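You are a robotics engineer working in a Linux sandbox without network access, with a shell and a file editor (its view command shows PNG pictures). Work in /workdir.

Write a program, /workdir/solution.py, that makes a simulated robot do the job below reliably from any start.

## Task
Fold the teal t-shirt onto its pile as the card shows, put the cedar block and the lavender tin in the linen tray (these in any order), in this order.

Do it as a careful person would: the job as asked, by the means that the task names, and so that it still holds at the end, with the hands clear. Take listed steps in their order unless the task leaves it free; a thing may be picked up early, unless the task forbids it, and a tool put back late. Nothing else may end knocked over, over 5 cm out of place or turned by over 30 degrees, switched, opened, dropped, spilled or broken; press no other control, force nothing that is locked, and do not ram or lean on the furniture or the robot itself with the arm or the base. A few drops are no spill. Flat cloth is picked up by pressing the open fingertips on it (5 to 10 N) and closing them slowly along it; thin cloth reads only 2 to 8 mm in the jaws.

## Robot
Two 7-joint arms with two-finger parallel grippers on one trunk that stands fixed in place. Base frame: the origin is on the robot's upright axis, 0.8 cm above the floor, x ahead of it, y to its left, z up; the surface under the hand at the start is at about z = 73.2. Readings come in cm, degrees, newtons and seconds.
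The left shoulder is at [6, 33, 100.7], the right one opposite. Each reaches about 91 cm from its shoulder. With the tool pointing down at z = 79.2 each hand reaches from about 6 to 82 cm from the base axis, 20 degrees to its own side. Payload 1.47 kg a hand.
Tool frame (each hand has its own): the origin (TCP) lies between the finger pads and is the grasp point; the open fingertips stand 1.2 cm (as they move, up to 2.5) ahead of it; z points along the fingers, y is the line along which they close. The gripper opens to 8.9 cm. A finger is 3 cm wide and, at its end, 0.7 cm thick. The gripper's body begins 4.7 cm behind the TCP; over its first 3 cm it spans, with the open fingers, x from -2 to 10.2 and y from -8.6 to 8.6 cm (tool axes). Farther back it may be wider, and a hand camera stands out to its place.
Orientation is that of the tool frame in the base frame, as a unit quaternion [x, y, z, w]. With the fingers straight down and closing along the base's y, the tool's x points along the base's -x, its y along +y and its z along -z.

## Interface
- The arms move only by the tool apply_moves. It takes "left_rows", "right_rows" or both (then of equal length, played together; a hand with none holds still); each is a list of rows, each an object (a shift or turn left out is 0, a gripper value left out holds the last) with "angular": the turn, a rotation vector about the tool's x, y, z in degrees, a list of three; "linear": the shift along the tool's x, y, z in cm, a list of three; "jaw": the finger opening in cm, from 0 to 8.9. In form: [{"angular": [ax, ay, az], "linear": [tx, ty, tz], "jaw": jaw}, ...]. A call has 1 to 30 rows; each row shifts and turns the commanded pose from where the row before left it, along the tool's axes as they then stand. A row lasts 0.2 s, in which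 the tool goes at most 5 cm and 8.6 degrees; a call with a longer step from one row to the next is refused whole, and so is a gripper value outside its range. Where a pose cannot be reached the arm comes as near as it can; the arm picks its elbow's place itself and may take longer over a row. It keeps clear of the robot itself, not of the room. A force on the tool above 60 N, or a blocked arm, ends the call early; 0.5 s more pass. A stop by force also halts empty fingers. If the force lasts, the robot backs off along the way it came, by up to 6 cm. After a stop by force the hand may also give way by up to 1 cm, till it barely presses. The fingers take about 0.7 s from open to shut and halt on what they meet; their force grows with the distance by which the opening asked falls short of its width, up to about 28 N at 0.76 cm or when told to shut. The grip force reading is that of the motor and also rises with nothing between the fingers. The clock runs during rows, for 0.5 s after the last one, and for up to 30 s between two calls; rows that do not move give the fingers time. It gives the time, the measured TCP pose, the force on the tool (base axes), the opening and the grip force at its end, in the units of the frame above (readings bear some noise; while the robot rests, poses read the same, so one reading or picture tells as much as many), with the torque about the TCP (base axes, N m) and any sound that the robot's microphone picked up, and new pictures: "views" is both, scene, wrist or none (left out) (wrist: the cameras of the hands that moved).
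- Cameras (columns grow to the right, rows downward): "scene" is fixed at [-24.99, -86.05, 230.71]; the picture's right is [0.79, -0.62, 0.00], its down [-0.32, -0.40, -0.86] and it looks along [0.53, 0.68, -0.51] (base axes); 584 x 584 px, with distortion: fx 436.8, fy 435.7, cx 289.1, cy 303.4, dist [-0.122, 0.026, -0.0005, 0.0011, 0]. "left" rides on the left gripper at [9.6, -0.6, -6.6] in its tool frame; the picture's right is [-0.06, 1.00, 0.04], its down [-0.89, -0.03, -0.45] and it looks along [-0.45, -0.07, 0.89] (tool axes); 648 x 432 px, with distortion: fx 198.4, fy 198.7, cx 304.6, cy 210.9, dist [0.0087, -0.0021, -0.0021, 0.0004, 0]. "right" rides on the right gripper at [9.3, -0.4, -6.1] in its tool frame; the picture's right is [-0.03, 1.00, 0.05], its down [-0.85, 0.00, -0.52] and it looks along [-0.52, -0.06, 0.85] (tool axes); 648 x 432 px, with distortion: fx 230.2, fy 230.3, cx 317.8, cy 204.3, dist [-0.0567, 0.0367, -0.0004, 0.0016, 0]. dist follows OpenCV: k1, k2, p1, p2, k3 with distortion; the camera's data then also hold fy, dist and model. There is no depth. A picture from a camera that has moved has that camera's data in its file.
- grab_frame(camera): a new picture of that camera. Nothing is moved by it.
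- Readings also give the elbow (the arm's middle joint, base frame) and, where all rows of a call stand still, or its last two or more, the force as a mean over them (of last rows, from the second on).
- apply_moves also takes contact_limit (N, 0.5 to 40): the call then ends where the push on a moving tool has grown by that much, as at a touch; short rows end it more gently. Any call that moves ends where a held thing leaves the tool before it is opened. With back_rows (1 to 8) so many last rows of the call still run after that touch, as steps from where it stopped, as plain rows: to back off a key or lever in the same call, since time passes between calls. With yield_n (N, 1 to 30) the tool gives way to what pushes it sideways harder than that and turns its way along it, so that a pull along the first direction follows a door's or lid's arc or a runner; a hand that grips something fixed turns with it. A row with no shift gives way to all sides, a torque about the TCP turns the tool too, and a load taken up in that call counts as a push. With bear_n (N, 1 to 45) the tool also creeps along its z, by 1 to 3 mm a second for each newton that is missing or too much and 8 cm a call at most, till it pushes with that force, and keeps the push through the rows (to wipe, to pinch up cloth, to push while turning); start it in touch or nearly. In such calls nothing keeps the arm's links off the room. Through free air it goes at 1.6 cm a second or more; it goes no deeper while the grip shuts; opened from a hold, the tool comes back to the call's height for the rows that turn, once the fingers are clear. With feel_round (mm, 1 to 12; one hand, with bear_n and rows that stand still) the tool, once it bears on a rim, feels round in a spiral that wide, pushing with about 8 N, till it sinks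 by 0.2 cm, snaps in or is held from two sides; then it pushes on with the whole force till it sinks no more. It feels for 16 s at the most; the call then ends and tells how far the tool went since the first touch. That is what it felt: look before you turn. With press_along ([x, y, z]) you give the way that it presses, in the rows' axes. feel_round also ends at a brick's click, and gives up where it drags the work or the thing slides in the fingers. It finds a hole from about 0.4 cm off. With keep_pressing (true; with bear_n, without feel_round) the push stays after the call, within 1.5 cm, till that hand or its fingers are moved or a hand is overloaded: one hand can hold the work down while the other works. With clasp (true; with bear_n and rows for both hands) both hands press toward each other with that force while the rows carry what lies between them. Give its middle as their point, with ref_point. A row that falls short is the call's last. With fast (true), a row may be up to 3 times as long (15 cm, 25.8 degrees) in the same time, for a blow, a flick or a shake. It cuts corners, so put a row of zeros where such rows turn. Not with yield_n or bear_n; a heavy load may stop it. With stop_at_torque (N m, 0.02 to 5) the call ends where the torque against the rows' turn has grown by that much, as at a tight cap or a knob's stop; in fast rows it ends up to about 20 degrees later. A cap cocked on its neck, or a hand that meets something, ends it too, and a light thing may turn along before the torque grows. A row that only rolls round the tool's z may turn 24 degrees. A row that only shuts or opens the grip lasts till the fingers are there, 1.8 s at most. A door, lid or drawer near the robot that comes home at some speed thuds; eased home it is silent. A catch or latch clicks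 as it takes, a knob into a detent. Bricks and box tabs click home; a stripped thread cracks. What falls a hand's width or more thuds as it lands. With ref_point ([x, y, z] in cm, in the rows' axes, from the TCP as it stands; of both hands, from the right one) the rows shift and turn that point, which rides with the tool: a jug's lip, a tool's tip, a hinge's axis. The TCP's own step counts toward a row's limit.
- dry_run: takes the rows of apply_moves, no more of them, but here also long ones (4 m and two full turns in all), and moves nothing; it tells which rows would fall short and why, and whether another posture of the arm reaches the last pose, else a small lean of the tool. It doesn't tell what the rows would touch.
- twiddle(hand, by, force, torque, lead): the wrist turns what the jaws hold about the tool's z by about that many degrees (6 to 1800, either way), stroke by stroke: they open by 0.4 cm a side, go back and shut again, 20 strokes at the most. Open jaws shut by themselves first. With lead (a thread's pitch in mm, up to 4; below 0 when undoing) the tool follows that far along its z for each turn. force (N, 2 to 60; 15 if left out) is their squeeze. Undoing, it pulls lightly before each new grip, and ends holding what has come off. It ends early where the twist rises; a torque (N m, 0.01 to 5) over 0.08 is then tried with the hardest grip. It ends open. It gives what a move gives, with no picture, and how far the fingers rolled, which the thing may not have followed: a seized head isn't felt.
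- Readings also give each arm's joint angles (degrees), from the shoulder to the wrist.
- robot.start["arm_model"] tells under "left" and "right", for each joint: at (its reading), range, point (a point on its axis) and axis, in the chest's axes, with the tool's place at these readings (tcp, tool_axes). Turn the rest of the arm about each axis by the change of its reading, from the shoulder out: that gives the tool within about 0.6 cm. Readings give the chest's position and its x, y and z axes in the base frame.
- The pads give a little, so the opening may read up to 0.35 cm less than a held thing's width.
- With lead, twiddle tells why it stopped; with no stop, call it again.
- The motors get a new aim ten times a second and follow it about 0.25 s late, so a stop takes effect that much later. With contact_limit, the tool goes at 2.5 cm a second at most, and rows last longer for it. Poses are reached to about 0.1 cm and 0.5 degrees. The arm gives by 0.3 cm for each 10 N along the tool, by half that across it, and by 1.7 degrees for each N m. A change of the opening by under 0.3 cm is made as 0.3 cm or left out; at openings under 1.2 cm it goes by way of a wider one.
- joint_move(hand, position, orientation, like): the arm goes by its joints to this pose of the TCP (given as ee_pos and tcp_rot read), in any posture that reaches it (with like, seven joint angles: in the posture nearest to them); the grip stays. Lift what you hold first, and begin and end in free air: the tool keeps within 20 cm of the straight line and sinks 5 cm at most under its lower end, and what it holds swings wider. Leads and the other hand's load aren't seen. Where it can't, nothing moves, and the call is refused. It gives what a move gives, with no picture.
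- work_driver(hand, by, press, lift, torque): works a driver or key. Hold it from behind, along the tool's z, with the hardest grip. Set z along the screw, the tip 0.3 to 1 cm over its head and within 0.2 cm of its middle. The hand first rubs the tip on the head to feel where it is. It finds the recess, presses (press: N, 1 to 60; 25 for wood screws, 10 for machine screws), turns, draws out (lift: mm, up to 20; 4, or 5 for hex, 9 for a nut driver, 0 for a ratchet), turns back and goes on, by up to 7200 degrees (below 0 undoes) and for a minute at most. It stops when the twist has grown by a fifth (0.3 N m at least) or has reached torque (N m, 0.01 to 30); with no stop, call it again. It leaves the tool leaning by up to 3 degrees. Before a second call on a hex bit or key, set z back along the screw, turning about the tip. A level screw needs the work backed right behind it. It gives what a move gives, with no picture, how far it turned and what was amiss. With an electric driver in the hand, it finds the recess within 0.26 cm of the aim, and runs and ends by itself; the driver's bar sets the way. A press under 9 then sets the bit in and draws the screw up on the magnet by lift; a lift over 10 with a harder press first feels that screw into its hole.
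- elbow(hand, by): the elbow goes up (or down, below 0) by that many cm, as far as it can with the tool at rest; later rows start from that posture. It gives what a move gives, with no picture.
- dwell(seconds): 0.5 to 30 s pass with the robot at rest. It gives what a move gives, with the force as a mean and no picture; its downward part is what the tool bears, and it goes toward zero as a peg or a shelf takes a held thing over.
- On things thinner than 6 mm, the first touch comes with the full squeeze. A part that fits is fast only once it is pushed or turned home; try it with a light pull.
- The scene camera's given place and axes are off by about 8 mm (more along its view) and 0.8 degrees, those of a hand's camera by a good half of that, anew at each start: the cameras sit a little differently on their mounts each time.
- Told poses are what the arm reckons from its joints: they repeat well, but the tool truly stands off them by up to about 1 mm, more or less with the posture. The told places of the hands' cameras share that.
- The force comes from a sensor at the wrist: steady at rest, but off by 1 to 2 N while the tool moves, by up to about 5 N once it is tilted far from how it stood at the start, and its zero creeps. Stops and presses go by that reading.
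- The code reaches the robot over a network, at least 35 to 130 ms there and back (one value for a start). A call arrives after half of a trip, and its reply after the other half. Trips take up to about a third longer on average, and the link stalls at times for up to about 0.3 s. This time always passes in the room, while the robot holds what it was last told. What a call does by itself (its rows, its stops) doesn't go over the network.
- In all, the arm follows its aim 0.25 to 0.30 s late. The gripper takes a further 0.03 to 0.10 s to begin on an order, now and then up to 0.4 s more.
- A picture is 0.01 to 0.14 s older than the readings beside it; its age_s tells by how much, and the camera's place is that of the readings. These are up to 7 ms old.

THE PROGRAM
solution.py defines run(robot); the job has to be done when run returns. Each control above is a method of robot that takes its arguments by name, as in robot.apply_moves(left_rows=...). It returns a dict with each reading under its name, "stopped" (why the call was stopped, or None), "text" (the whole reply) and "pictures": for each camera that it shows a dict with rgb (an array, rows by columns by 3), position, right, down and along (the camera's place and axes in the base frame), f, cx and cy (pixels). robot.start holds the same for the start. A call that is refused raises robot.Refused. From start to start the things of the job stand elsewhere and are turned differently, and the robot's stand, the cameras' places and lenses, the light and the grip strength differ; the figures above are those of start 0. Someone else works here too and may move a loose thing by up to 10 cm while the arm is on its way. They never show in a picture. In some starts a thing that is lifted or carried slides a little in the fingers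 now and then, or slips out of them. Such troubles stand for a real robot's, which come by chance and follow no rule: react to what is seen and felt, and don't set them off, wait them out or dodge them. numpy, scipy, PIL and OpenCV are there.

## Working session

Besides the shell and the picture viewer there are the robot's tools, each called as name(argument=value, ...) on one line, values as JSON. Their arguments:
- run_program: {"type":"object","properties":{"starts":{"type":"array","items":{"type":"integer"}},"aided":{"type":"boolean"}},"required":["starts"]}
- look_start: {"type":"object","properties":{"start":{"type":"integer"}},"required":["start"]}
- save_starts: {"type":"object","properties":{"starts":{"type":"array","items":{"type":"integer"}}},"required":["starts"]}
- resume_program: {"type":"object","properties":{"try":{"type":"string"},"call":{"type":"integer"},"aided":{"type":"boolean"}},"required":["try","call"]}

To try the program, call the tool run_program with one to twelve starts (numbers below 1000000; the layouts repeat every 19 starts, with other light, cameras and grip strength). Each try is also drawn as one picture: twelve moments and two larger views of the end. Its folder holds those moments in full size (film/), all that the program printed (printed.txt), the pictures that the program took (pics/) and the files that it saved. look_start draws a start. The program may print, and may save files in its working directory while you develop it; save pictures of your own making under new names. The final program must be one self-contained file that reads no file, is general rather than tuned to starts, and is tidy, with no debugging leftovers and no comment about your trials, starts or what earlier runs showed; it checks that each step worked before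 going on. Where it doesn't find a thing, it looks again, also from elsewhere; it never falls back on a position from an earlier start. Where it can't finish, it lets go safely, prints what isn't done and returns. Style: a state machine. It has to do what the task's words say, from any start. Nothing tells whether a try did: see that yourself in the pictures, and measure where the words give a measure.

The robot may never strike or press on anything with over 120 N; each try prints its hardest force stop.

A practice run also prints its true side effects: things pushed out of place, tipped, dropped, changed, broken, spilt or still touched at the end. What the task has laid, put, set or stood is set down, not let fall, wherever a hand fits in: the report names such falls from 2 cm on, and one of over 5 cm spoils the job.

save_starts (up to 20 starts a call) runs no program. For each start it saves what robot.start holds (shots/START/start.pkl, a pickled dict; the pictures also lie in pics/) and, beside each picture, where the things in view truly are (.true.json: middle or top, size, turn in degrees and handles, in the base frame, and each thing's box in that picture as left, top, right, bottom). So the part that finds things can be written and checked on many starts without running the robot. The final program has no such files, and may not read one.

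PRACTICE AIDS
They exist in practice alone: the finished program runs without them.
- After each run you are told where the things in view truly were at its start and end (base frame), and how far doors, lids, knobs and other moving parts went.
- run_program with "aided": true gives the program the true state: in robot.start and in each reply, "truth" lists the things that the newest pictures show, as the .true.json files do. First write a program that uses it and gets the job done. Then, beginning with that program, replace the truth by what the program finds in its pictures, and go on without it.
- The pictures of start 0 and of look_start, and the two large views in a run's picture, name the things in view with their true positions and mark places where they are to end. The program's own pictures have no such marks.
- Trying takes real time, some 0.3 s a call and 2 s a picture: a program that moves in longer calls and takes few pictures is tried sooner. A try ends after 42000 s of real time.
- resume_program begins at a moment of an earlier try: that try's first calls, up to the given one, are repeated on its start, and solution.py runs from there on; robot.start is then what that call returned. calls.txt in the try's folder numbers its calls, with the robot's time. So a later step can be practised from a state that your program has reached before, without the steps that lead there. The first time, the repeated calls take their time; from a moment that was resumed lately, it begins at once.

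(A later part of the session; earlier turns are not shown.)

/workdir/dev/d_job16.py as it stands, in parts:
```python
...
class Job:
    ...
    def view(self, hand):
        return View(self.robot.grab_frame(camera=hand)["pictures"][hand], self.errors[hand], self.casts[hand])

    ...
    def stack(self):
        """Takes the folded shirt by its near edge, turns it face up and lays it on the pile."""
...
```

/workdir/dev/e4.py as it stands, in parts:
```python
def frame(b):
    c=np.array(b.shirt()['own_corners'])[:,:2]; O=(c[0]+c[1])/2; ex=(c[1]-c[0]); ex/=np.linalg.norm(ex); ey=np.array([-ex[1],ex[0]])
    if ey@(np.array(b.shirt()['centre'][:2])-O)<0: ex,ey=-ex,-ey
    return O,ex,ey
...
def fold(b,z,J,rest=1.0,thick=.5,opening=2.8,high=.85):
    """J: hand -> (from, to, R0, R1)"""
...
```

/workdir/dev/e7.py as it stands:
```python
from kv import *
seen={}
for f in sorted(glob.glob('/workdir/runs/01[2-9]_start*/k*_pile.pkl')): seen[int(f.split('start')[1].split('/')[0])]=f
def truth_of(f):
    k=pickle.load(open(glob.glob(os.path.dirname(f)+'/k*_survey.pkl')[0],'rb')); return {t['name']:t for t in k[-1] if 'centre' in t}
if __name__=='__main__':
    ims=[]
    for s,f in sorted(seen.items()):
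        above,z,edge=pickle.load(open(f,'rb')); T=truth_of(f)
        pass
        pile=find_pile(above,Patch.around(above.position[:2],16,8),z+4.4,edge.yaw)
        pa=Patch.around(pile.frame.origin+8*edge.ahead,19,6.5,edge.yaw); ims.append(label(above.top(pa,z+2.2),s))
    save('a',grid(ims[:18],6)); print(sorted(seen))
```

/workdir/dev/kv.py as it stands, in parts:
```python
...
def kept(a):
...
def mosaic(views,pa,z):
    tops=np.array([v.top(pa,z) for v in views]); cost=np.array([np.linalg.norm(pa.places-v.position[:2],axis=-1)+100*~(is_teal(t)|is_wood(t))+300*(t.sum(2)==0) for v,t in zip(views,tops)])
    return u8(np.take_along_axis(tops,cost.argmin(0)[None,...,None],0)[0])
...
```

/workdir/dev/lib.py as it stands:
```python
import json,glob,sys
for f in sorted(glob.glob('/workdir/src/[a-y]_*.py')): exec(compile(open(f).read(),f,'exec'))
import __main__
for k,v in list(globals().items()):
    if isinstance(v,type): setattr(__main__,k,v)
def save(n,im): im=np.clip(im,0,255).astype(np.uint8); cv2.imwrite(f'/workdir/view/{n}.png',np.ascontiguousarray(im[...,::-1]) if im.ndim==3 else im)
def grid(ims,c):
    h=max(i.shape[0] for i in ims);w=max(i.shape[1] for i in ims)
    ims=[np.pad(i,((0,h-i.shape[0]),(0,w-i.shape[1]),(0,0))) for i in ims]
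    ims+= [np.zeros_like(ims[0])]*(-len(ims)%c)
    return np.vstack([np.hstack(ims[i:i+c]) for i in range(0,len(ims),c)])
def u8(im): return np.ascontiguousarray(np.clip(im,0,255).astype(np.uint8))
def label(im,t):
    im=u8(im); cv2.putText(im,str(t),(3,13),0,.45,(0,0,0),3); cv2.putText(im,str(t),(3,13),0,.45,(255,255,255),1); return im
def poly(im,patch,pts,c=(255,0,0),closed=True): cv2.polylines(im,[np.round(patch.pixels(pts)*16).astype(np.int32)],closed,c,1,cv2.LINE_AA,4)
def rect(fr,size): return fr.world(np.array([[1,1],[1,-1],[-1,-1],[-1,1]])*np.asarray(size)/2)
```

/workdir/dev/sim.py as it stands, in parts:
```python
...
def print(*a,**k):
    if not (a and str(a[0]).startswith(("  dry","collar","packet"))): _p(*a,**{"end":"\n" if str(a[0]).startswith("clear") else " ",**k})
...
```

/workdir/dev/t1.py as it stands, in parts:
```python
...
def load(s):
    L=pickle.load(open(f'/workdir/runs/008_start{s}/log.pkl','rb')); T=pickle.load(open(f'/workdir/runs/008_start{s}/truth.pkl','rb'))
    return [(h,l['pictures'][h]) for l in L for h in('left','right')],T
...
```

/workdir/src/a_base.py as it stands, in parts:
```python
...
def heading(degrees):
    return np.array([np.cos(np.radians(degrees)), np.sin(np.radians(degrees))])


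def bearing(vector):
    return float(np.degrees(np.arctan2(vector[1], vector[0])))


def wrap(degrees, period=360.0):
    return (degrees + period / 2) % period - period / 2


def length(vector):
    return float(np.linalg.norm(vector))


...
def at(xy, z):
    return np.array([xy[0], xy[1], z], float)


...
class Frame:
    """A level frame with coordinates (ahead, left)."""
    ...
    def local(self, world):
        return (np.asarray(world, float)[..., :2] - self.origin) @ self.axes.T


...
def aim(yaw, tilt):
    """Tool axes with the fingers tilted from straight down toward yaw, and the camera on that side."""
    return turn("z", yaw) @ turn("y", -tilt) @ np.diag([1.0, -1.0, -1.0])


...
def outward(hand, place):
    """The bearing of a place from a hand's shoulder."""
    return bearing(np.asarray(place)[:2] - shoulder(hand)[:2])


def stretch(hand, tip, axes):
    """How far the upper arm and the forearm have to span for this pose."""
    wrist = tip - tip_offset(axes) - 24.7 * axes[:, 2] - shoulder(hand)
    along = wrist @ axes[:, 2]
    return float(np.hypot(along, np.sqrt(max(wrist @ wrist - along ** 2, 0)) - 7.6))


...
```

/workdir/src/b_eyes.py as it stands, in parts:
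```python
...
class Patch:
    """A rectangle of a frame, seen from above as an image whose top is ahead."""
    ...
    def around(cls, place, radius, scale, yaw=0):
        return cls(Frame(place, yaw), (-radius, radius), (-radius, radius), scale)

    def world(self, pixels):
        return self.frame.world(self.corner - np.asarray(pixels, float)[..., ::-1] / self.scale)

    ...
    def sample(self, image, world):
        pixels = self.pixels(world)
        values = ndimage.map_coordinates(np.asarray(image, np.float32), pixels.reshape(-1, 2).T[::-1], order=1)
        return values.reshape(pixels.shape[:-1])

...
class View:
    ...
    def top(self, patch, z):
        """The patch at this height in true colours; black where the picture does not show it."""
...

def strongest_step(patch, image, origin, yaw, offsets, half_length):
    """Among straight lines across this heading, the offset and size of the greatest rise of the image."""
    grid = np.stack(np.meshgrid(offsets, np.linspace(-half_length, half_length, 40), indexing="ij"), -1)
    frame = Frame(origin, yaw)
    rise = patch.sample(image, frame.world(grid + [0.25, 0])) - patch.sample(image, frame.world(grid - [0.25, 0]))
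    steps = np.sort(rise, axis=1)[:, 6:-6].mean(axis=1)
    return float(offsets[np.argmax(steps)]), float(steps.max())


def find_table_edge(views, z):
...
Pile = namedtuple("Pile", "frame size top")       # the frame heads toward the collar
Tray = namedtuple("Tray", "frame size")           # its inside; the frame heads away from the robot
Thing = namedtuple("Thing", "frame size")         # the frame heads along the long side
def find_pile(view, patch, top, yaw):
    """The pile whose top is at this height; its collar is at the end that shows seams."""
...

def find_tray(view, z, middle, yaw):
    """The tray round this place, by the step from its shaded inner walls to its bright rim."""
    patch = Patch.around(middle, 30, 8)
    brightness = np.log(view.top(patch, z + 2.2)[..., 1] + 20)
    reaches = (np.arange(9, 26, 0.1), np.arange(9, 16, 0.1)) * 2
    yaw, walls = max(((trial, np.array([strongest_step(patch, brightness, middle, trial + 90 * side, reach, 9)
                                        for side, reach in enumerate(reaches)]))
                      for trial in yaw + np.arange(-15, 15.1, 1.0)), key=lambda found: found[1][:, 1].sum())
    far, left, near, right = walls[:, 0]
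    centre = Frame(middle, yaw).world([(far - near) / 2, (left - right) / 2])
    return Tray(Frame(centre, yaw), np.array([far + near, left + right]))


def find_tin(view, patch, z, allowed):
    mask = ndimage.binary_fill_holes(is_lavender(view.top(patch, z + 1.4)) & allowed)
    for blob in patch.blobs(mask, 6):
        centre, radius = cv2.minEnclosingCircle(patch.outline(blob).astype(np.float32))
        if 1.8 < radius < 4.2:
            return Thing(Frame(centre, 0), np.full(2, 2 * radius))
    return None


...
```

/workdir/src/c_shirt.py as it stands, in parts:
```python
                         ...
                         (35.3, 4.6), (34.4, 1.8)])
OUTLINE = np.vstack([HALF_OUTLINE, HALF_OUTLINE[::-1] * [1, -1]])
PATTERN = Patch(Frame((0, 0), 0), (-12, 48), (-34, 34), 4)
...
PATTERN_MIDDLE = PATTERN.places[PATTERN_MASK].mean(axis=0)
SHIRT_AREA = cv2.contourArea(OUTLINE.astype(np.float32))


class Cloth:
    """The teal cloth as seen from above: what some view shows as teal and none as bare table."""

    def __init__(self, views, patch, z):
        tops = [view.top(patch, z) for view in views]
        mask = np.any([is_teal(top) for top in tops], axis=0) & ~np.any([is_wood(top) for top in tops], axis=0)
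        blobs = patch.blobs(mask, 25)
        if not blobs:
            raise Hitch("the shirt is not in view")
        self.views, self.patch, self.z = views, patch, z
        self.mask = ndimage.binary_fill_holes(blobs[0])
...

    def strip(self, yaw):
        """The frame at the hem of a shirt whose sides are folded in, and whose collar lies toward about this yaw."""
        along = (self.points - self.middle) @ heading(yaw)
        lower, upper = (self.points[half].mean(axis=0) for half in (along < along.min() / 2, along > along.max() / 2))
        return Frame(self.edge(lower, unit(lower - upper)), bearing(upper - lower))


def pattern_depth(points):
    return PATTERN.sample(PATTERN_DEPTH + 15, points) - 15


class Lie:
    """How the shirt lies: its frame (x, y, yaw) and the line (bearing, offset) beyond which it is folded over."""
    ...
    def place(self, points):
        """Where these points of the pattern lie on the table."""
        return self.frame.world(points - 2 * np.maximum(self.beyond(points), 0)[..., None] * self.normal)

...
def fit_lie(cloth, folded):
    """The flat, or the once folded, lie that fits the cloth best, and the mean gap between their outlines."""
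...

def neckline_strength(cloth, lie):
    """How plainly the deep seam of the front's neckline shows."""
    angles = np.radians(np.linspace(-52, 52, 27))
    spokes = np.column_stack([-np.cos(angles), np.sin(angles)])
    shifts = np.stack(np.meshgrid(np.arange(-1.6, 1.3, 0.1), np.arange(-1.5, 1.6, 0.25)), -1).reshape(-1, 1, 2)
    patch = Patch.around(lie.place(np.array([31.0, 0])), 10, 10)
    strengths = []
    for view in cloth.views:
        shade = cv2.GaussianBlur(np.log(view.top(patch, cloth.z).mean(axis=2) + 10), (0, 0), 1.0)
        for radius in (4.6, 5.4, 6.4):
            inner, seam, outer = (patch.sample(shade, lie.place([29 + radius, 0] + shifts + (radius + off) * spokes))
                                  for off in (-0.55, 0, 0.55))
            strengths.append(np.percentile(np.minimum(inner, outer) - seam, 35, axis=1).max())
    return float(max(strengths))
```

View /workdir/view/a.png

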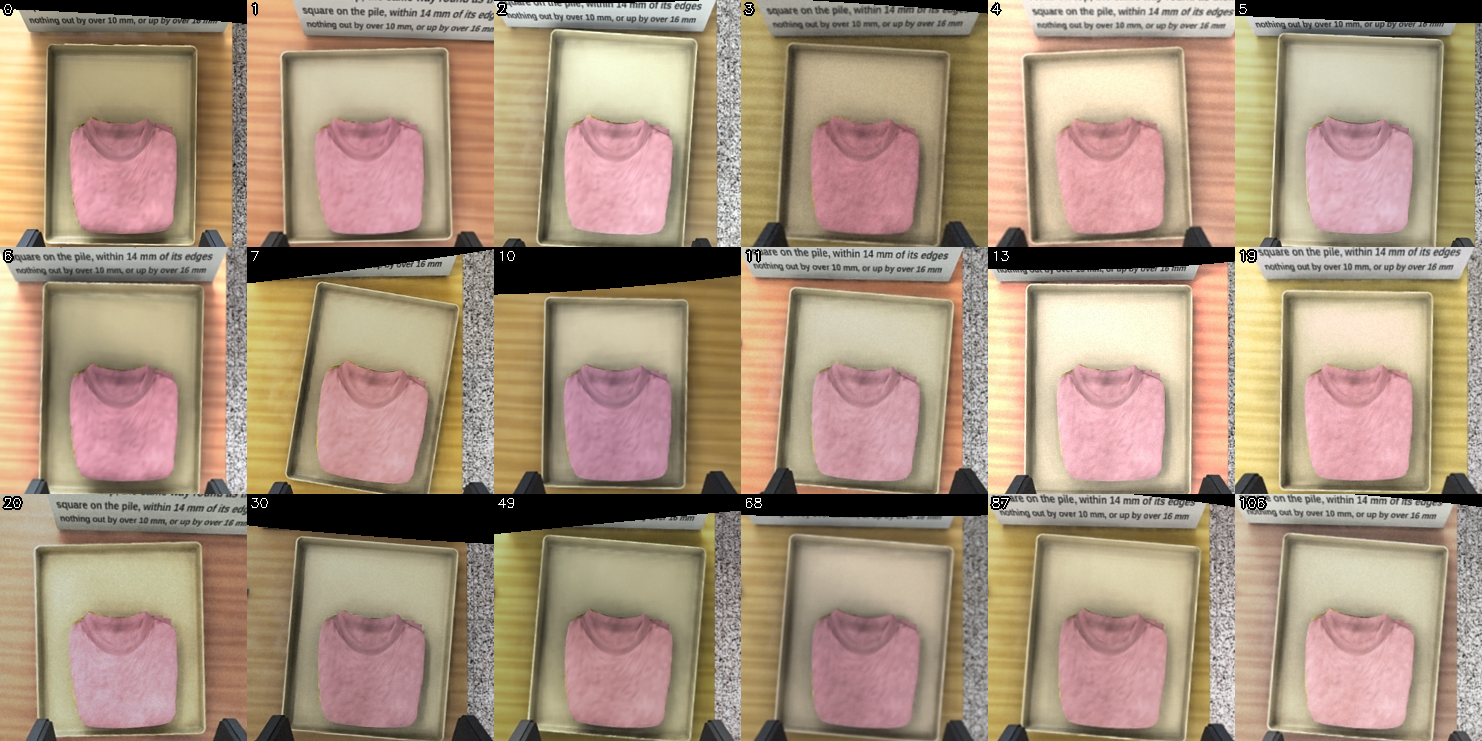

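```bash
cd /workdir; python3 - <<'E'
import re
p='src/b_eyes.py'; s=open(p).read()
s=s.replace('''def strongest_step(patch, image, origin, yaw, offsets, half_length):
    """Among straight lines across this heading, the offset and size of the greatest rise of the image."""''','''def strongest_step(patch, image, origin, yaw, offsets, half_length, enough=np.inf):
    """Among lines across this heading, the offset and size of the image's greatest rise, or its first great enough."""''')
s=s.replace('''    steps = np.sort(rise, axis=1)[:, 6:-6].mean(axis=1)
''','''    steps = np.sort(rise, axis=1)[:, 6:-6].mean(axis=1)
    if steps.max() > enough:
        steps = steps[offsets < offsets[np.argmax(steps > enough)] + 0.7]
''')
a=s.index('def find_tray'); b=s.index('def find_tin')
s=s[:a]+'''def find_tray(view, z, pile):
    """The tray round the pile, by the step from its shaded inner walls to its bright rim."""
    floor = pile.frame.world([12, 0])
    patch = Patch.around(floor, 22, 8)
    brightness = np.log(view.top(patch, z + 2.2)[..., 1] + 20)
    searches = (0, np.arange(3, 14, 0.1), 9), (90, np.arange(8, 16, 0.1), 5), (-90, np.arange(8, 16, 0.1), 5)
    yaw, walls = max(((yaw, np.array([strongest_step(patch, brightness, floor, yaw + way, offsets, half, 0.08)
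                                      for way, offsets, half in searches]))
                      for yaw in pile.frame.yaw + np.arange(-10, 10.1, 0.5)), key=lambda found: found[1][:, 1].sum())
    far, left, right = walls[:, 0]
    if walls[:, 1].min() < 0.04:
        return None
    return Tray(Frame(Frame(floor, yaw).world([far, (left - right) / 2]), yaw), left + right)


'''+s[b:]
s=s.replace('''Tray = namedtuple("Tray", "frame size")           # its inside; the frame heads away from the robot''','''Tray = namedtuple("Tray", "frame width")          # the frame is at the far wall and heads out of the tray''')
open(p,'w').write(s)
E
cd dev; cat > e8.py <<'E'
from e7 import *
for s,f in sorted(seen.items()):
    above,z,edge=pickle.load(open(f,'rb')); t=truth_of(f)['linen tray']
    pile=find_pile(above,Patch.around(above.position[:2],16,8),z+4.4,edge.yaw); tr=find_tray(above,z,pile)
    T=Frame(t['centre'],t['yaw']+90); print(s,T.local(tr.frame.origin)-[t['size'][1]/2-.3,0],round(wrap(tr.frame.yaw-T.yaw),1),round(tr.width-t['size'][0]+.6,1),round(wrap(pile.frame.yaw-T.yaw),1),end=' | ')
print()
for s in range(19):
    T={}
    for f in glob.glob(f'/workdir/shots/{s}/pics/*.true.json'):
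        d=json.load(open(f)); d=d if isinstance(d,list) else d.get('things',d)
        T.update({t['name']:t for t in d if 'centre' in t})
    t=T['linen tray']; F=Frame(t['centre'],t['yaw']+90); z=t['foot_top_z'][0]; o=[]
    def need(h,p,yaw=None):
        p=at(p,z+.7)
        return next((k for k in range(0,70,5) if stretch(h,p,aim(outward(h,p) if yaw is None else yaw,k))<62.5),99)
    print(s,F.origin,round(F.yaw),'tray',[need('right',F.world([t['size'][1]/2-4.6,l]),F.yaw) for l in(-5,5)],*[(n[:3],T[n]['centre'][:2],T[n]['size'],T[n]['tilt'],need('left',T[n]['centre']),need('right',T[n]['centre'])) for n in('cedar block','lavender tin') if n in T])
E
python3 e8.py
```

```text
0 [-0.2 -0.1] -0.5 -0.1 2.0 | Traceback (most recent call last):
  File "/workdir/dev/e8.py", line 3, in <module>
    above,z,edge=pickle.load(open(f,'rb')); t=truth_of(f)['linen tray']
                                              ~~~~~~~~~~~^^^^^^^^^^^^^^
KeyError: 'linen tray'
```

```bash
cd /workdir/dev; sed -i "s/return {t\['name'\]:t for t in k\[-1\] if 'centre' in t}/return {t['name'].split()[-1]:t for t in k[-1] if 'centre' in t}/" e7.py; python3 - <<'E'
import glob,json
for s in range(38):
    N=set()
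    for f in glob.glob(f'/workdir/shots/{s}/pics/*.true.json'):
        d=json.load(open(f)); d=d if isinstance(d,list) else d.get('things',d); N|={t['name'] for t in d}
    if s<3 or len(N)!=6: print(s,N)
E
sed -i "s/t=truth_of(f)\['linen tray'\]/t=truth_of(f).get('tray')/; s/^    T=Frame(t\['centre'\],t\['yaw'\]+90); print/    if not t: print(s,pile.frame.local(tr.frame.origin),round(tr.width,1),end=' | '); continue\n    T=Frame(t['centre'],wrap(t['yaw']+90,180)); print/; s/t\['yaw'\]+90); z=/wrap(t['yaw']+90,180)); z=/" e8.py; python3 e8.py
```

```text
0 {'lavender tin', 'teal baby t-shirt', 'folding card', 'linen tray', 'folded baby t-shirt', 'cedar block'}
1 {'lavender tin', 'teal baby t-shirt', 'linen tray', 'folded baby t-shirt', 'cedar block'}
2 {'lavender tin', 'teal baby t-shirt', 'linen tray', 'folded baby t-shirt', 'cedar block'}
3 {'lavender tin', 'teal baby t-shirt', 'linen tray', 'folded baby t-shirt', 'cedar block'}
4 {'lavender tin', 'teal baby t-shirt', 'linen tray', 'cedar block'}
5 {'lavender tin', 'teal baby t-shirt', 'linen tray', 'folded baby t-shirt', 'cedar block'}
6 {'lavender tin', 'teal baby t-shirt', 'linen tray', 'folded baby t-shirt', 'cedar block'}
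7 {'lavender tin', 'teal baby t-shirt', 'linen tray', 'folded baby t-shirt', 'cedar block'}
8 {'lavender tin', 'teal baby t-shirt', 'linen tray', 'folded baby t-shirt', 'cedar block'}
9 {'lavender tin', 'teal baby t-shirt', 'linen tray', 'folded baby t-shirt', 'cedar block'}
10 {'lavender tin', 'teal baby t-shirt', 'linen tray', 'folded baby t-shirt', 'cedar block'}
11 {'lavender tin', 'teal baby t-shirt', 'linen tray', 'cedar block'}
12 {'lavender tin', 'teal baby t-shirt', 'linen tray', 'folded baby t-shirt', 'cedar block'}
13 {'lavender tin', 'teal baby t-shirt', 'linen tray', 'folded baby t-shirt', 'cedar block'}
14 {'lavender tin', 'teal baby t-shirt', 'linen tray', 'folded baby t-shirt', 'cedar block'}
15 {'lavender tin', 'teal baby t-shirt', 'linen tray', 'folded baby t-shirt', 'cedar block'}
16 {'lavender tin', 'teal baby t-shirt', 'linen tray', 'cedar block'}
17 {'lavender tin', 'teal baby t-shirt', 'linen tray', 'folded baby t-shirt', 'cedar block'}
18 {'lavender tin', 'teal baby t-shirt', 'linen tray', 'cedar block'}
19 {'lavender tin', 'teal baby t-shirt', 'linen tray', 'folded baby t-shirt', 'cedar block'}
20 {'lavender tin', 'teal baby t-shirt', 'linen tray', 'folded baby t-shirt', 'cedar block'}
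21 {'lavender tin', 'teal baby t-shirt', 'linen tray', 'folded baby t-shirt', 'cedar block'}
22 {'lavender tin', 'teal baby t-shirt', 'linen tray', 'folded baby t-shirt', 'cedar block'}
23 {'lavender tin', 'teal baby t-shirt', 'linen tray', 'folded baby t-shirt', 'cedar block'}
24 {'lavender tin', 'teal baby t-shirt', 'linen tray', 'folded baby t-shirt', 'cedar block'}
25 {'lavender tin', 'teal baby t-shirt', 'linen tray', 'folded baby t-shirt', 'cedar block'}
27 {'lavender tin', 'teal baby t-shirt', 'linen tray', 'folded baby t-shirt', 'cedar block'}
29 {'lavender tin', 'teal baby t-shirt', 'linen tray', 'folded baby t-shirt', 'cedar block'}
30 {'lavender tin', 'teal baby t-shirt', 'linen tray', 'cedar block'}
31 {'lavender tin', 'teal baby t-shirt', 'linen tray', 'folded baby t-shirt', 'cedar block'}
32 {'lavender tin', 'teal baby t-shirt', 'linen tray', 'folded baby t-shirt', 'cedar block'}
33 {'lavender tin', 'teal baby t-shirt', 'linen tray', 'cedar block'}
34 {'lavender tin', 'teal baby t-shirt', 'linen tray', 'folded baby t-shirt', 'cedar block'}
35 {'lavender tin', 'teal baby t-shirt', 'linen tray', 'cedar block'}
36 {'lavender tin', 'teal baby t-shirt', 'linen tray', 'folded baby t-shirt', 'cedar block'}
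37 {'lavender tin', 'teal baby t-shirt', 'linen tray', 'cedar block'}
0 [-0.2 -0.1] -0.5 -0.1 2.0 | 1 [19.1 -0.3] 25.1 | 2 [-0.1  0.1] 0.5 -0.1 2.0 | 3 [0. 0.] 0.0 -0.2 2.0 | 4 [-0.1  0.1] 0.0 -0.2 3.0 | 5 [-0.3  0. ] 0.0 -0.3 2.0 | 6 [0.2 0.1] 0.5 -0.0 2.0 | 7 [19.8 -0.2] 21.6 | 10 [ 0.  -0.2] -0.5 -0.2 1.5 | 11 [22.1  0.5] 24.5 | 13 [-0.4  0.2] 0.5 -0.3 3.0 | 19 [-0.  -0.2] -1.0 -0.2 1.0 | 20 [-0.  -0.1] 0.0 -0.3 2.0 | 30 [19.3 -0.3] 24.3 | 49 [-0.3 -0.1] 0.0 -0.6 2.5 | 68 [19.6 -0.2] 24.6 | 87 [22.1  0.3] 24.8 | 106 [-0.2 -0.2] -0.5 -0.2 2.5 | 125 [2.2 0.4] 3.0 -0.4 2.0 | 144 [19.5 -0.3] 24.6 | 
0 [ 68.2 -31.5] 1 tray [10, 10] ('ced', [55.1, 48.0], [5.9, 3.2, 2.0], 0, 0, 99) ('lav', [60.8, 32.9], [5.2, 5.1, 2.3], 0, 0, 55)Traceback (most recent call last):
  File "/workdir/dev/e8.py", line 13, in <module>
    t=T['linen tray']; F=Frame(t['centre'],wrap(t['yaw']+90,180)); z=t['foot_top_z'][0]; o=[]
      ~^^^^^^^^^^^^^^
KeyError: 'linen tray'
```

```bash
cd /workdir/dev; cat > /tmp/p.py <<'E'
import sys; sys.path.insert(0,'/workdir/dev')
from e7 import *
for s,f in sorted(seen.items()):
    above,z,edge=pickle.load(open(f,'rb'))
    pile=find_pile(above,Patch.around(above.position[:2],16,8),z+4.4,edge.yaw); floor=pile.frame.world([12,0]); patch=Patch.around(floor,22,8); b=np.log(above.top(patch,z+2.2)[...,1]+20)
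    o=np.arange(3,14,.1); st=np.array([strongest_step(patch,b,floor,pile.frame.yaw-2,np.array([x]),9)[1] for x in o])
    print(s,[(round(float(o[i]),1),round(float(st[i]),2)) for i in range(1,len(o)-1) if st[i]>max(st[i-1],st[i+1],.015)][:3],end=' | ')
print()
for s in range(19):
    T={}
    for f in glob.glob(f'/workdir/shots/{s}/pics/*.true.json'):
        d=json.load(open(f)); d=d if isinstance(d,list) else d.get('things',d)
        T.update({t['name']:t for t in d if ('top' in t)==('tray' in t['name'])})
    t=T['linen tray']; F=Frame(t['top'],wrap(t['yaw']+90,180)); z=t['top'][2]-.4
    def need(h,p,yaw=None):
        p=at(p,z+.7)
        return next((k for k in range(0,70,5) if stretch(h,p,aim(outward(h,p) if yaw is None else yaw,k))<62.5),99)
    print(s,F.origin,round(F.yaw),[need('right',F.world([t['size'][1]/2-4.3,l]),F.yaw) for l in(-5,5)],*[(*T[n]['centre'][:2],*T[n]['size'],T[n]['tilt'],need('left',T[n]['centre']),need('right',T[n]['centre'])) for n in('cedar block','lavender tin') if n in T])
E
python3 /tmp/p.py | tr -d ','
```

```text
0 [(7.4 0.15) (7.8 0.38) (8.7 0.14)] | 1 [(7.1 0.25) (8.1 0.03) (9.7 0.21)] | 2 [(9.5 0.19) (10.4 0.17) (10.9 0.25)] | 3 [(7.5 0.31) (8.4 0.05) (10.0 0.21)] | 4 [(7.0 0.24) (8.0 0.04) (9.8 0.23)] | 5 [(8.7 0.15) (9.1 0.25) (10.0 0.27)] | 6 [(8.7 0.13) (9.1 0.24) (10.0 0.23)] | 7 [(7.8 0.27) (9.6 0.07)] | 10 [(6.8 0.26) (7.9 0.07)] | 11 [(7.6 0.23) (9.8 0.13) (10.5 0.21)] | 13 [(8.9 0.25) (10.1 0.37) (10.6 0.21)] | 19 [(7.5 0.14) (7.9 0.18) (8.9 0.05)] | 20 [(7.1 0.26) (8.1 0.05) (9.4 0.22)] | 30 [(7.3 0.3)] | 49 [(7.5 0.25) (8.6 0.06) (10.0 0.24)] | 68 [(7.6 0.21) (10.2 0.26)] | 87 [(7.3 0.09) (7.6 0.16) (10.3 0.28)] | 106 [(7.7 0.21) (9.0 0.02) (10.4 0.39)] | 125 [(7.5 0.2) (10.1 0.29)] | 144 [(7.5 0.18) (10.2 0.3) (12.1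 0.2)] | 
0 [ 68.2 -31.5] 1 [10 10] (55.1 48.0 5.9 3.2 2.0 0 0 99) (60.8 32.9 5.2 5.1 2.3 0 0 55)
1 [ 65.2 -46.6] -2 [5 5] (59.1 25.7 5.7 3.0 1.9 0 0 25) (59.2 11.0 5.1 5.0 2.3 0 0 0)
2 [ 67.3 -42.4] -7 [15 15] (63.7 38.1 6.2 3.3 1.9 0 0 99) (60.9 23.9 5.0 4.9 2.1 0 0 25)
3 [ 70.5 -23.5] 0 [15 20] (56.0 49.6 6.2 3.3 2.1 0 0 99) (56.4 39.0 4.5 4.4 2.4 0 0 99)
4 [ 69.9 -25.7] 8 [15 15] (54.3 44.0 6.4 3.4 2.0 0 0 99) (55.1 34.1 4.7 4.6 2.2 0 0 40)
5 [ 73.3 -26. ] 3 [30 30] (55.1 47.4 6.3 3.3 2.1 0 0 99) (56.2 34.6 4.9 4.8 2.3 0 0 45)
6 [ 74.7 -24.3] 5 [30 35] (54.4 54.0 6.3 3.3 2.0 0 0 99) (58.2 43.9 5.1 4.9 2.1 0 0 99)
7 [ 66.6 -45.3] -11 [10 10] (59.8 36.1 5.9 3.2 2.1 0 0 99) (61.1 26.0 5.0 4.9 2.3 0 0 30)
8 [ 72.  -40.7] 8 [25 15] (53.2 35.0 6.4 3.4 2.1 0 0 40) (55.1 25.0 5.1 5.0 2.2 0 0 20)
9 [ 66.4 -39.3] -4 [10 5] (60.5 39.5 6.1 3.2 1.8 0 0 99) (63.1 23.9 5.0 4.9 2.1 0 0 30)
10 [ 63.3 -35.1] -7 [0 0] (63.5 38.3 6.2 3.3 1.9 0 0 99) (63.2 26.9 4.6 4.5 2.1 0 0 40)
11 [ 64.4 -53.7] -8 [10 5] (61.3 29.3 5.8 3.1 1.9 0 0 40) (59.9 15.2 4.8 4.6 2.2 0 0 10)
12 [ 67.4 -25.2] 3 [10 10] (52.5 53.5 5.6 3.0 2.1 0 0 99) (55.5 36.9 4.5 4.4 2.2 0 0 50)
13 [ 65.9 -38.3] -4 [10 5] (60.3 39.8 5.6 3.0 1.9 0 0 99) (55.9 26.3 4.6 4.5 2.3 0 0 20)
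14 [ 67.2 -44.8] -1 [10 5] (59.2 30.2 6.4 3.4 2.0 0 0 35) (58.5 18.4 4.9 4.7 2.3 0 0 10)
15 [ 72.4 -27.1] 0 [20 20] (57.6 45.4 6.0 3.2 2.1 0 0 99) (60.8 36.4 4.6 4.5 2.3 0 0 99)
16 [ 71.8 -38.3] 7 [25 20] (52.1 40.6 5.9 3.1 2.0 0 0 99) (59.7 28.5 4.6 4.5 2.1 0 0 35)
17 [ 68.6 -41.3] 1 [15 10] (56.1 39.1 5.7 3.1 2.1 0 0 99) (54.3 27.7 4.8 4.7 2.1 0 0 20)
18 [ 73.9 -41.5] 2 [30 25] (56.9 33.8 5.7 3.0 2.1 0 0 40) (56.8 25.3 4.9 4.8 2.1 0 0 20)
```

```bash
cd /workdir/runs; grep -h -B3 "took no cloth" 016_start*/printed.txt | grep -v '^--\|HITCH' | sed 's/q\[[^]]*\]//g; s/  */ /g' | cut -c1-130 | head -24; echo; grep -h -B1 "held thing" 016_start*/printed.txt | grep -v '^--\|HITCH' | sed 's/q\[[^]]*\]//g; s/  */ /g' | cut -c1-170; grep -h '^z ' 016_start125/printed.txt; grep -h -A3 "STATE fold_far" 016_start125/printed.txt | tail -2 | cut -c1-200
```

```text
spread left 112 35 20
 pinch n14 dt4.8 t46 r47 | l [ 68.9 -28.9 74.9] F1 3.36 | r [ 51.3 -22.5 74.7] F1 3.44 
 pinch n7 dt2.1 t48 r70 | l [ 69.9 -28.1 74.3] F5 0.27 | r [ 50.9 -21.1 74.4] F5 0.0 
near crease [-7.9 -8.6] [2.5 3.1]
 pinch n12 dt3.7 t71 r244 | l [73.1 8.8 74.8] F1 3.2 | r [ 81. -16.7 74.8] F1 3.17 
 pinch n7 dt2.0 t73 r271 | l [71.9 8.6 74.5] F4 0.0 | r [ 80. -15.7 74.3] F5 0.21 
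stack 25 -5
 pinch n9 dt2.6 t142 r743 | l [46.8 35.8 97.3] F2 8.89 | r [ 62.5 -13. 76.2] F0 4.81 
 pinch n7 dt2.0 t144 r772 | l [46.7 35.8 97.3] F2 8.89 | r [ 63.1 -10.8 75.2] F1 0.0 
spread right 68 35 20
 pinch n11 dt3.4 t195 r1401 | l [ 61.1 -12.2 74.4] F0 3.45 | r [ 81.7 -21.1 74.3] F1 3.4 
 pinch n7 dt2.0 t197 r1420 | l [ 61.6 -10.8 73.9] F5 0.2 | r [ 81.6 -19.7 74.1] F5 0.0 
stack 45 -6
 pinch n10 dt2.7 t218 r1296 | l [46.7 35.8 97.2] F1 8.89 | r [ 60.2 -10.4 76.3] F1 4.29 
 pinch n7 dt2.0 t220 r1320 | l [46.7 35.8 97.2] F1 8.89 | r [60.4 -8.5 75.8] F0 0.0 

 pinch n7 dt2.1 t113 r735 | l [46.8 43.4 96.1] F1 8.88 | r [58.5 -2.8 73.7] F1 0.15 
 carry n18 dt1.4 t114 r746 | l [46.8 43.4 96.1] F1 8.88 | r [58.4 -2.8 76.8] F1 0.0 STOP stopped in row 4 (right hand): the held thing left the tool; the comma
 pinch n7 dt2.0 t44 r74 | l [74.6 25. 74.1] F6 0.12 | r [ 46.8 -39.9 96.7] F0 8.88 
 carry n16 dt1.3 t45 r89 | l [74.4 24.9 77.4] F0 0.0 | r [ 46.8 -39.9 96.7] F0 8.88 STOP stopped in row 4 (left hand): the held thing left the tool; the comman
 pinch n7 dt2.1 t77 r348 | l [46.9 35.8 97.2] F0 8.83 | r [ 67.1 -20.3 75. ] F0 0.13 
 carry n11 dt1.5 t78 r365 | l [46.9 35.8 97.2] F1 8.83 | r [ 67.1 -20.4 83.5] F1 0.0 STOP stopped in row 5 (right hand): the held thing left the tool; the comma
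 pinch n7 dt2.5 t115 r751 | l [58.4 24.8 74.3] F6 0.23 | r [71.2 26.8 74.3] F8 0.16 
 carry n24 dt4.2 t120 r800 | l [ 66.2 27.4 109.8] F0 0.23 | r [ 79.8 8.2 114.6] F1 0.0 STOP stopped in row 16 (right hand): the held thing left the tool; the comm
z 74.24 work [49.1 -8.5] -3.5 free 52.1 pile [ 59.6 -53.7] -5.0 [17.1 15.8]
  pinch n12 dt3.7 t89 r369 | l [73.   8.6 74.9] F1 3.2 q[ 10  60  14  58  -7  56 -48] | r [ 81.  -15.8  74.9] F1 3.25 q[ -2  67  14  54  32  47 -88] 
  pinch n7 dt2.0 t91 r393 | l [72.   8.5 74.5] F5 0.31 q[ 10  57  14  65  -7  52 -48] | r [ 79.8 -15.   74.3] F5 0.23 q[ -2  64  15  60  33  43 -89] 
```

```bash
cd /workdir/dev; cat > e9.py <<'E'
from kv import *
import pickle
D=[]
for n,k in kept('16_*/cloth')+kept('15_*/cloth'):
    views,work,z,tr=k; pa=Patch(work,(-5,48),(-52,60),5); c=Cloth(views,pa,z+.3)
    if c.area<.55*SHIRT_AREA: continue
    lie,mf=fit_lie(c,False)
    if mf>.9: lie,mf=fit_lie(c,True)
    if mf<.7: D.append((n,views,work,z,lie.values,mf))
pickle.dump(D,open('/tmp/lies.pkl','wb'))
ims=[]
for i,(n,views,work,z,v,mf) in enumerate(D):
    lie=Lie(v); pa=Patch.around(lie.place(np.array([31.,0])),8,8,bearing(lie.place(np.array([31.1,0]))-lie.place(np.array([31.,0]))))
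    ims.append(label(min(views,key=lambda w:length(w.position[:2]-pa.frame.origin)).top(pa,z+.3),i))
save('a',grid(ims,12)); print(len(D))
E
time python3 e9.py
```

```text
76
real	0m19.564s
user	0m19.148s
sys	0m1.182s
```

View /workdir/view/a.png

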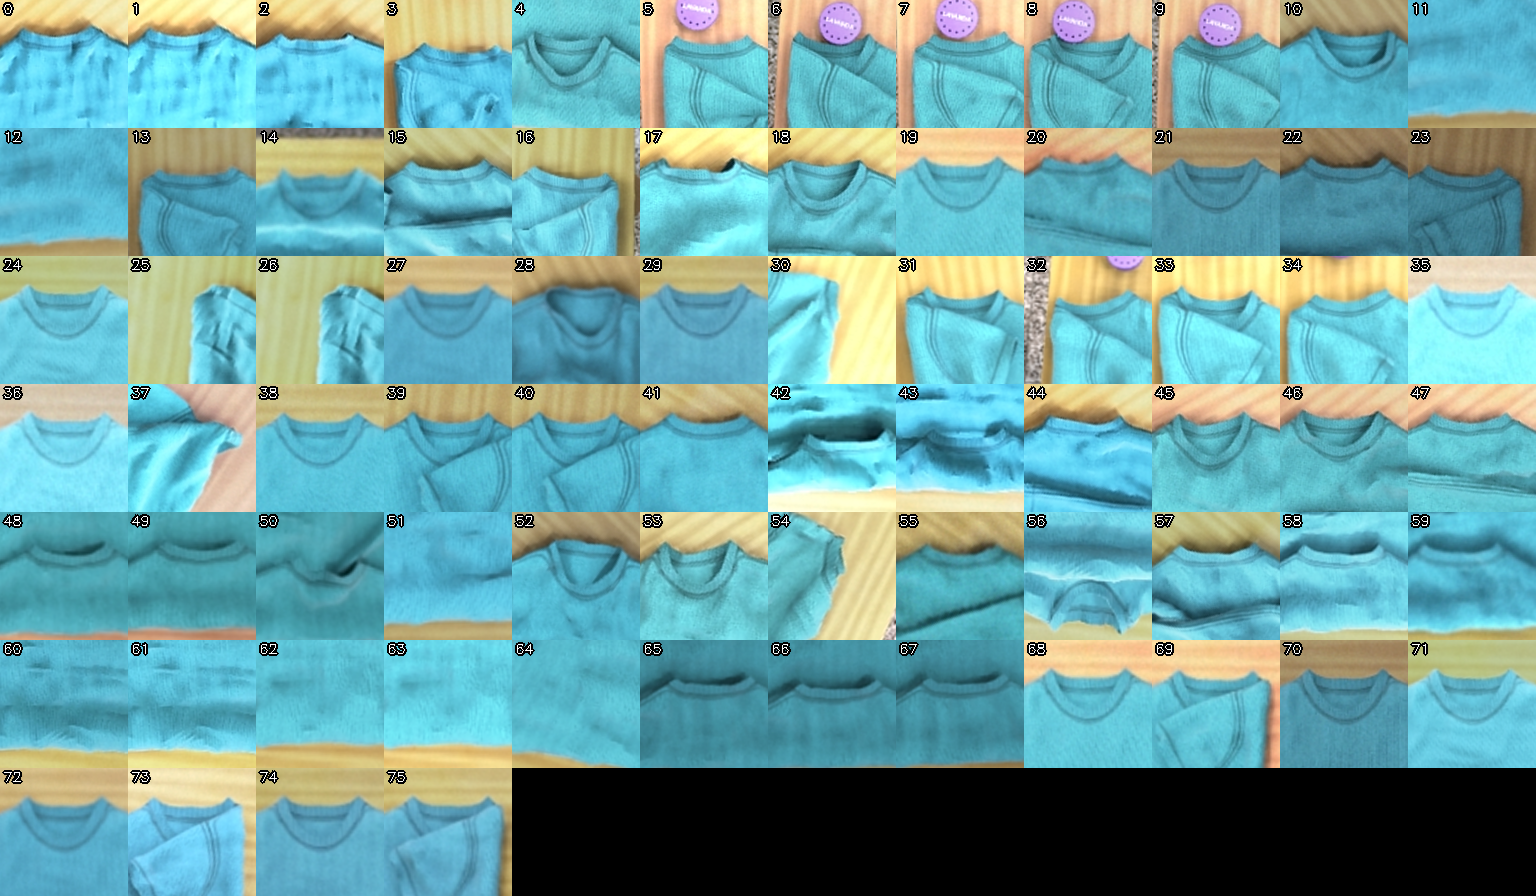

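```bash
cd /workdir/dev; cat > e10.py <<'E'
from kv import *
D=pickle.load(open('/tmp/lies.pkl','rb'))
F=[6,8,31,33,39,40,69,73,75]; B=[3,5,7,9,13,16,23,32,34]; F2=[4,10,14,18,19,21,24,27,28,29,35,36,38,45,46,52,53]; B2=[0,1,2,15,17,20,22,41,44,47,55,57,48,49,58,59,65]
def st(views,z,lie,side,a0,a1,pc,sh,radii):
    angles=np.radians(np.linspace(a0,a1,18))*side; spokes=np.column_stack([-np.cos(angles),np.sin(angles)])
    shifts=np.stack(np.meshgrid(np.arange(-sh,sh+.01,0.1),np.arange(-1.2,1.21,0.15)),-1).reshape(-1,1,2)
    patch=Patch.around(lie.place(np.array([31.0,0])),10,10); S=[]
    for view in views:
        shade=cv2.GaussianBlur(np.log(view.top(patch,z+.3).mean(axis=2)+10),(0,0),1.0)
        for radius in radii:
            i,s,o=(patch.sample(shade,lie.place([29+radius,0]+shifts+(radius+off)*spokes)) for off in(-.55,0,.55))
            S.append(np.percentile(np.minimum(i,o)-s,pc,axis=1).max())
    return int(100*max(S))
for P in((30,70,25,.8,(5.4,)),(25,70,20,.6,(5.4,)),(35,72,20,.5,(5.4,)),(20,70,30,.8,(5.4,))):
    print(P)
    for G in(F,B,F2,B2):
        print('  ',[st(D[i][1],D[i][3],Lie(D[i][4]),-np.sign(Lie(D[i][4]).normal[1]) or 1,*P) for i in G])
E
python3 e10.py
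```

```text
(30, 70, 25, 0.8, (5.4,))
   [15, 16, 13, 13, 16, 18, 9, 9, 12]
   [-2, -1, -2, -1, -1, -1, -1, -1, 0]
   [18, 16, 11, 11, 13, 15, 11, 13, 8, 13, 10, 11, 16, 14, 11, 25, 17]
   [-1, -1, -2, -4, 0, 0, 0, -1, 0, -1, 0, 0, -1, -1, 0, 0, -1]
(25, 70, 20, 0.6, (5.4,))
   [14, 15, -1, 12, 16, 18, 0, 4, 1]
   [-2, -2, -3, -2, -2, -1, -1, -1, -1]
   [17, 15, 8, 10, 13, 15, 10, 11, 6, 12, 8, 10, 16, 14, 11, 17, 17]
   [-1, -1, -2, -6, -2, 0, 0, -1, 0, -2, 0, -1, -2, -2, 0, 0, -1]
(35, 72, 20, 0.5, (5.4,))
   [15, 15, 13, 13, 16, 17, 11, 9, 12]
   [-2, -1, -1, -2, -1, -2, -2, -1, -1]
   [20, 17, 8, 11, 12, 15, 11, 12, 6, 13, 9, 11, 15, 14, 11, 19, 17]
   [-1, -1, -2, -4, 0, 0, 0, -1, -1, -1, 0, 0, -2, -1, 0, -1, -1]
(20, 70, 30, 0.8, (5.4,))
   [14, 17, 1, 13, 17, 18, 1, 6, 6]
   [-2, -1, -2, -1, -1, 0, -1, -1, 0]
   [18, 16, 9, 13, 13, 15, 10, 12, 7, 12, 9, 10, 15, 15, 12, 24, 17]
   [0, -1, -1, -5, -2, 0, 0, 0, 0, -1, 0, -1, -1, -1, 0, 0, -1]
```

```bash
cd /workdir; python3 - <<'E'
p='src/b_eyes.py'; s=open(p).read()
a=s.index('def find_tray'); b=s.index('def find_tin')
s=s[:a]+'''def find_tray(view, z, pile):
    """The tray round the pile, by the step from its shaded inner walls to its bright rim."""
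    ahead = wrap(pile.frame.yaw, 180)
    floor = pile.frame.origin + 9 * heading(ahead)
    patch = Patch.around(floor, 22, 8)
    brightness = np.log(view.top(patch, z + 2.2)[..., 1] + 20)

    def walls(yaw, ways):
        return np.array([strongest_step(patch, brightness, floor, yaw + way, np.arange(8, 17, 0.1), 8, 0.08)
                         for way in ways]).T

    yaw = max(ahead + np.arange(-10, 10.1, 0.5), key=lambda trial: walls(trial, (90, -90))[1].sum())
    (far, left, right), steps = walls(yaw, (0, 90, -90))
    if steps.min() < 0.04:
        return None
    return Tray(Frame(Frame(floor, yaw).world([far, (left - right) / 2]), yaw), left + right)


'''+s[b:]
open(p,'w').write(s)
p='src/c_shirt.py'; s=open(p).read()
a=s.index('def neckline_strength')
s=s[:a]+'''def shows_front(cloth, lie):
    """Whether the deep seam of the front's neckline shows, on the side that is away from the fold."""
    angles = np.radians(np.linspace(32, 70, 18)) * (1 if lie.normal[1] < 0 else -1)
    spokes = np.column_stack([-np.cos(angles), np.sin(angles)])
    centres = np.stack(np.meshgrid(np.arange(33.6, 35.3, 0.1), np.arange(-1.2, 1.3, 0.15)), -1).reshape(-1, 1, 2)
    patch = Patch.around(lie.place(NECK), 10, 10)
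    for view in cloth.views:
        shade = cv2.GaussianBlur(np.log(view.top(patch, cloth.z).mean(axis=2) + 10), (0, 0), 1.0)
        inner, seam, outer = (patch.sample(shade, lie.place(centres + radius * spokes)) for radius in (4.85, 5.4, 5.95))
        if np.percentile(np.minimum(inner, outer) - seam, 25, axis=1).max() > 0.04:
            return True
    return False


'''
s=s.replace('''OUTLINE = np.vstack''','''NECK = np.array([31.0, 0])
OUTLINE = np.vstack''',1) if 'NECK =' not in s else s
a=s.index('    def strip(self'); b=s.index('def pattern_depth')
s=s[:a]+'''    def oblong(self, yaw):
        """The rectangle that the cloth fills best, heading within 45 degrees of this yaw."""
        points = self.points[::5]
        frame = min((Frame(self.middle, trial) for trial in yaw + np.arange(-45, 45, 0.5)),
                    key=lambda trial: np.prod(np.mean(trial.local(points) ** 4, axis=0)))
        rim = frame.local(self.rim)
        size = np.ptp(rim, axis=0)
        return Oblong(Frame(frame.world(rim.min(axis=0) + size / 2), frame.yaw), size, self.area / np.prod(size))


'''+s[b:]
s=s.replace('''

class Cloth:''','''

Oblong = namedtuple("Oblong", "frame size filled")


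class Cloth:''').replace('''astype(np.float32))


Oblong''','''astype(np.float32))

Oblong''')
open(p,'w').write(s)
E
head -16 src/c_shirt.py; cd dev; python3 e8.py 2>&1 | head -1; cat > /tmp/q.py <<'E'
import sys; sys.path.insert(0,'/workdir/dev')
from kv import *
ims=[]
for n,k in kept('16_*/cloth')+kept('15_*/cloth')+kept('14_*/cloth'):
    views,work,z,tr=k; pa=Patch(work,(-5,48),(-52,60),5); c=Cloth(views,pa,z+.8)
    o=c.oblong(0)
    if o.size.min()<20 and n[-8:]!='03_cloth' and c.area<.66*SHIRT_AREA:
        pa=Patch.around(c.middle,20,4.7); im=label(mosaic(views,pa,z+.8),f'{n[:-6]} {o.size} {o.filled:.2f}'); poly(im,pa,rect(o.frame,o.size)); ims.append(im)
save('a',grid(ims[:24],8))
E
python3 /tmp/q.py
```

```text
# ---------------------------------------------------------------- the shirt

# The shirt's outline as (from the hem toward the collar, from its middle line).
HALF_OUTLINE = np.array([(0, 13.3), (20.5, 13.3), (19, 17), (26, 21.2), (27, 20.5), (32.1, 10.8), (34.1, 6),
                         (35.3, 4.6), (34.4, 1.8)])
NECK = np.array([31.0, 0])
OUTLINE = np.vstack([HALF_OUTLINE, HALF_OUTLINE[::-1] * [1, -1]])
PATTERN = Patch(Frame((0, 0), 0), (-12, 48), (-34, 34), 4)
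PATTERN_MASK = cv2.fillPoly(np.zeros(PATTERN.shape, np.uint8), [PATTERN.pixels(OUTLINE).round().astype(int)], 1) > 0
PATTERN_DEPTH = PATTERN.depth(PATTERN_MASK) - 0.125
PATTERN_RIM = PATTERN.outline(PATTERN_MASK)[::4]
PATTERN_MIDDLE = PATTERN.places[PATTERN_MASK].mean(axis=0)
SHIRT_AREA = cv2.contourArea(OUTLINE.astype(np.float32))

Oblong = namedtuple("Oblong", "frame size filled")

0 [-0.2 -0.1] -0.5 -0.2 2.0 | 1 [19.1 -0.3] 25.2 | 2 [-0.1  0.1] 0.5 -0.0 2.0 | 3 [0. 0.] 0.0 -0.2 2.0 | 4 [-0.1  0. ] 0.0 -0.2 3.0 | 5 [-0.3 -0. ] 0.0 -0.3 2.0 | 6 [0.2 0. ] 0.0 -0.0 2.0 | 7 [19.8 -0.3] 21.6 | 10 [ 0.  -0.2] -0.5 -0.2 1.5 | 11 [19.6 -0.1] 24.6 | 13 [-0.4  0.1] 0.5 -0.3 3.0 | 19 [-0.  -0.1] -0.5 -0.2 1.0 | 20 [-0.  -0.1] 0.0 -0.3 2.0 | 30 [19.3 -0.2] 24.4 | 49 [-0.3 -0.1] -0.5 -0.5 2.5 | 68 [19.6 -0.2] 24.6 | 87 [19.6 -0.2] 24.7 | 106 [-0.2 -0.1] -0.5 -0.2 2.5 | 125 [-0.3 -0.2] -0.5 -0.4 2.0 | 144 [19.5 -0.3] 24.6 | 
```

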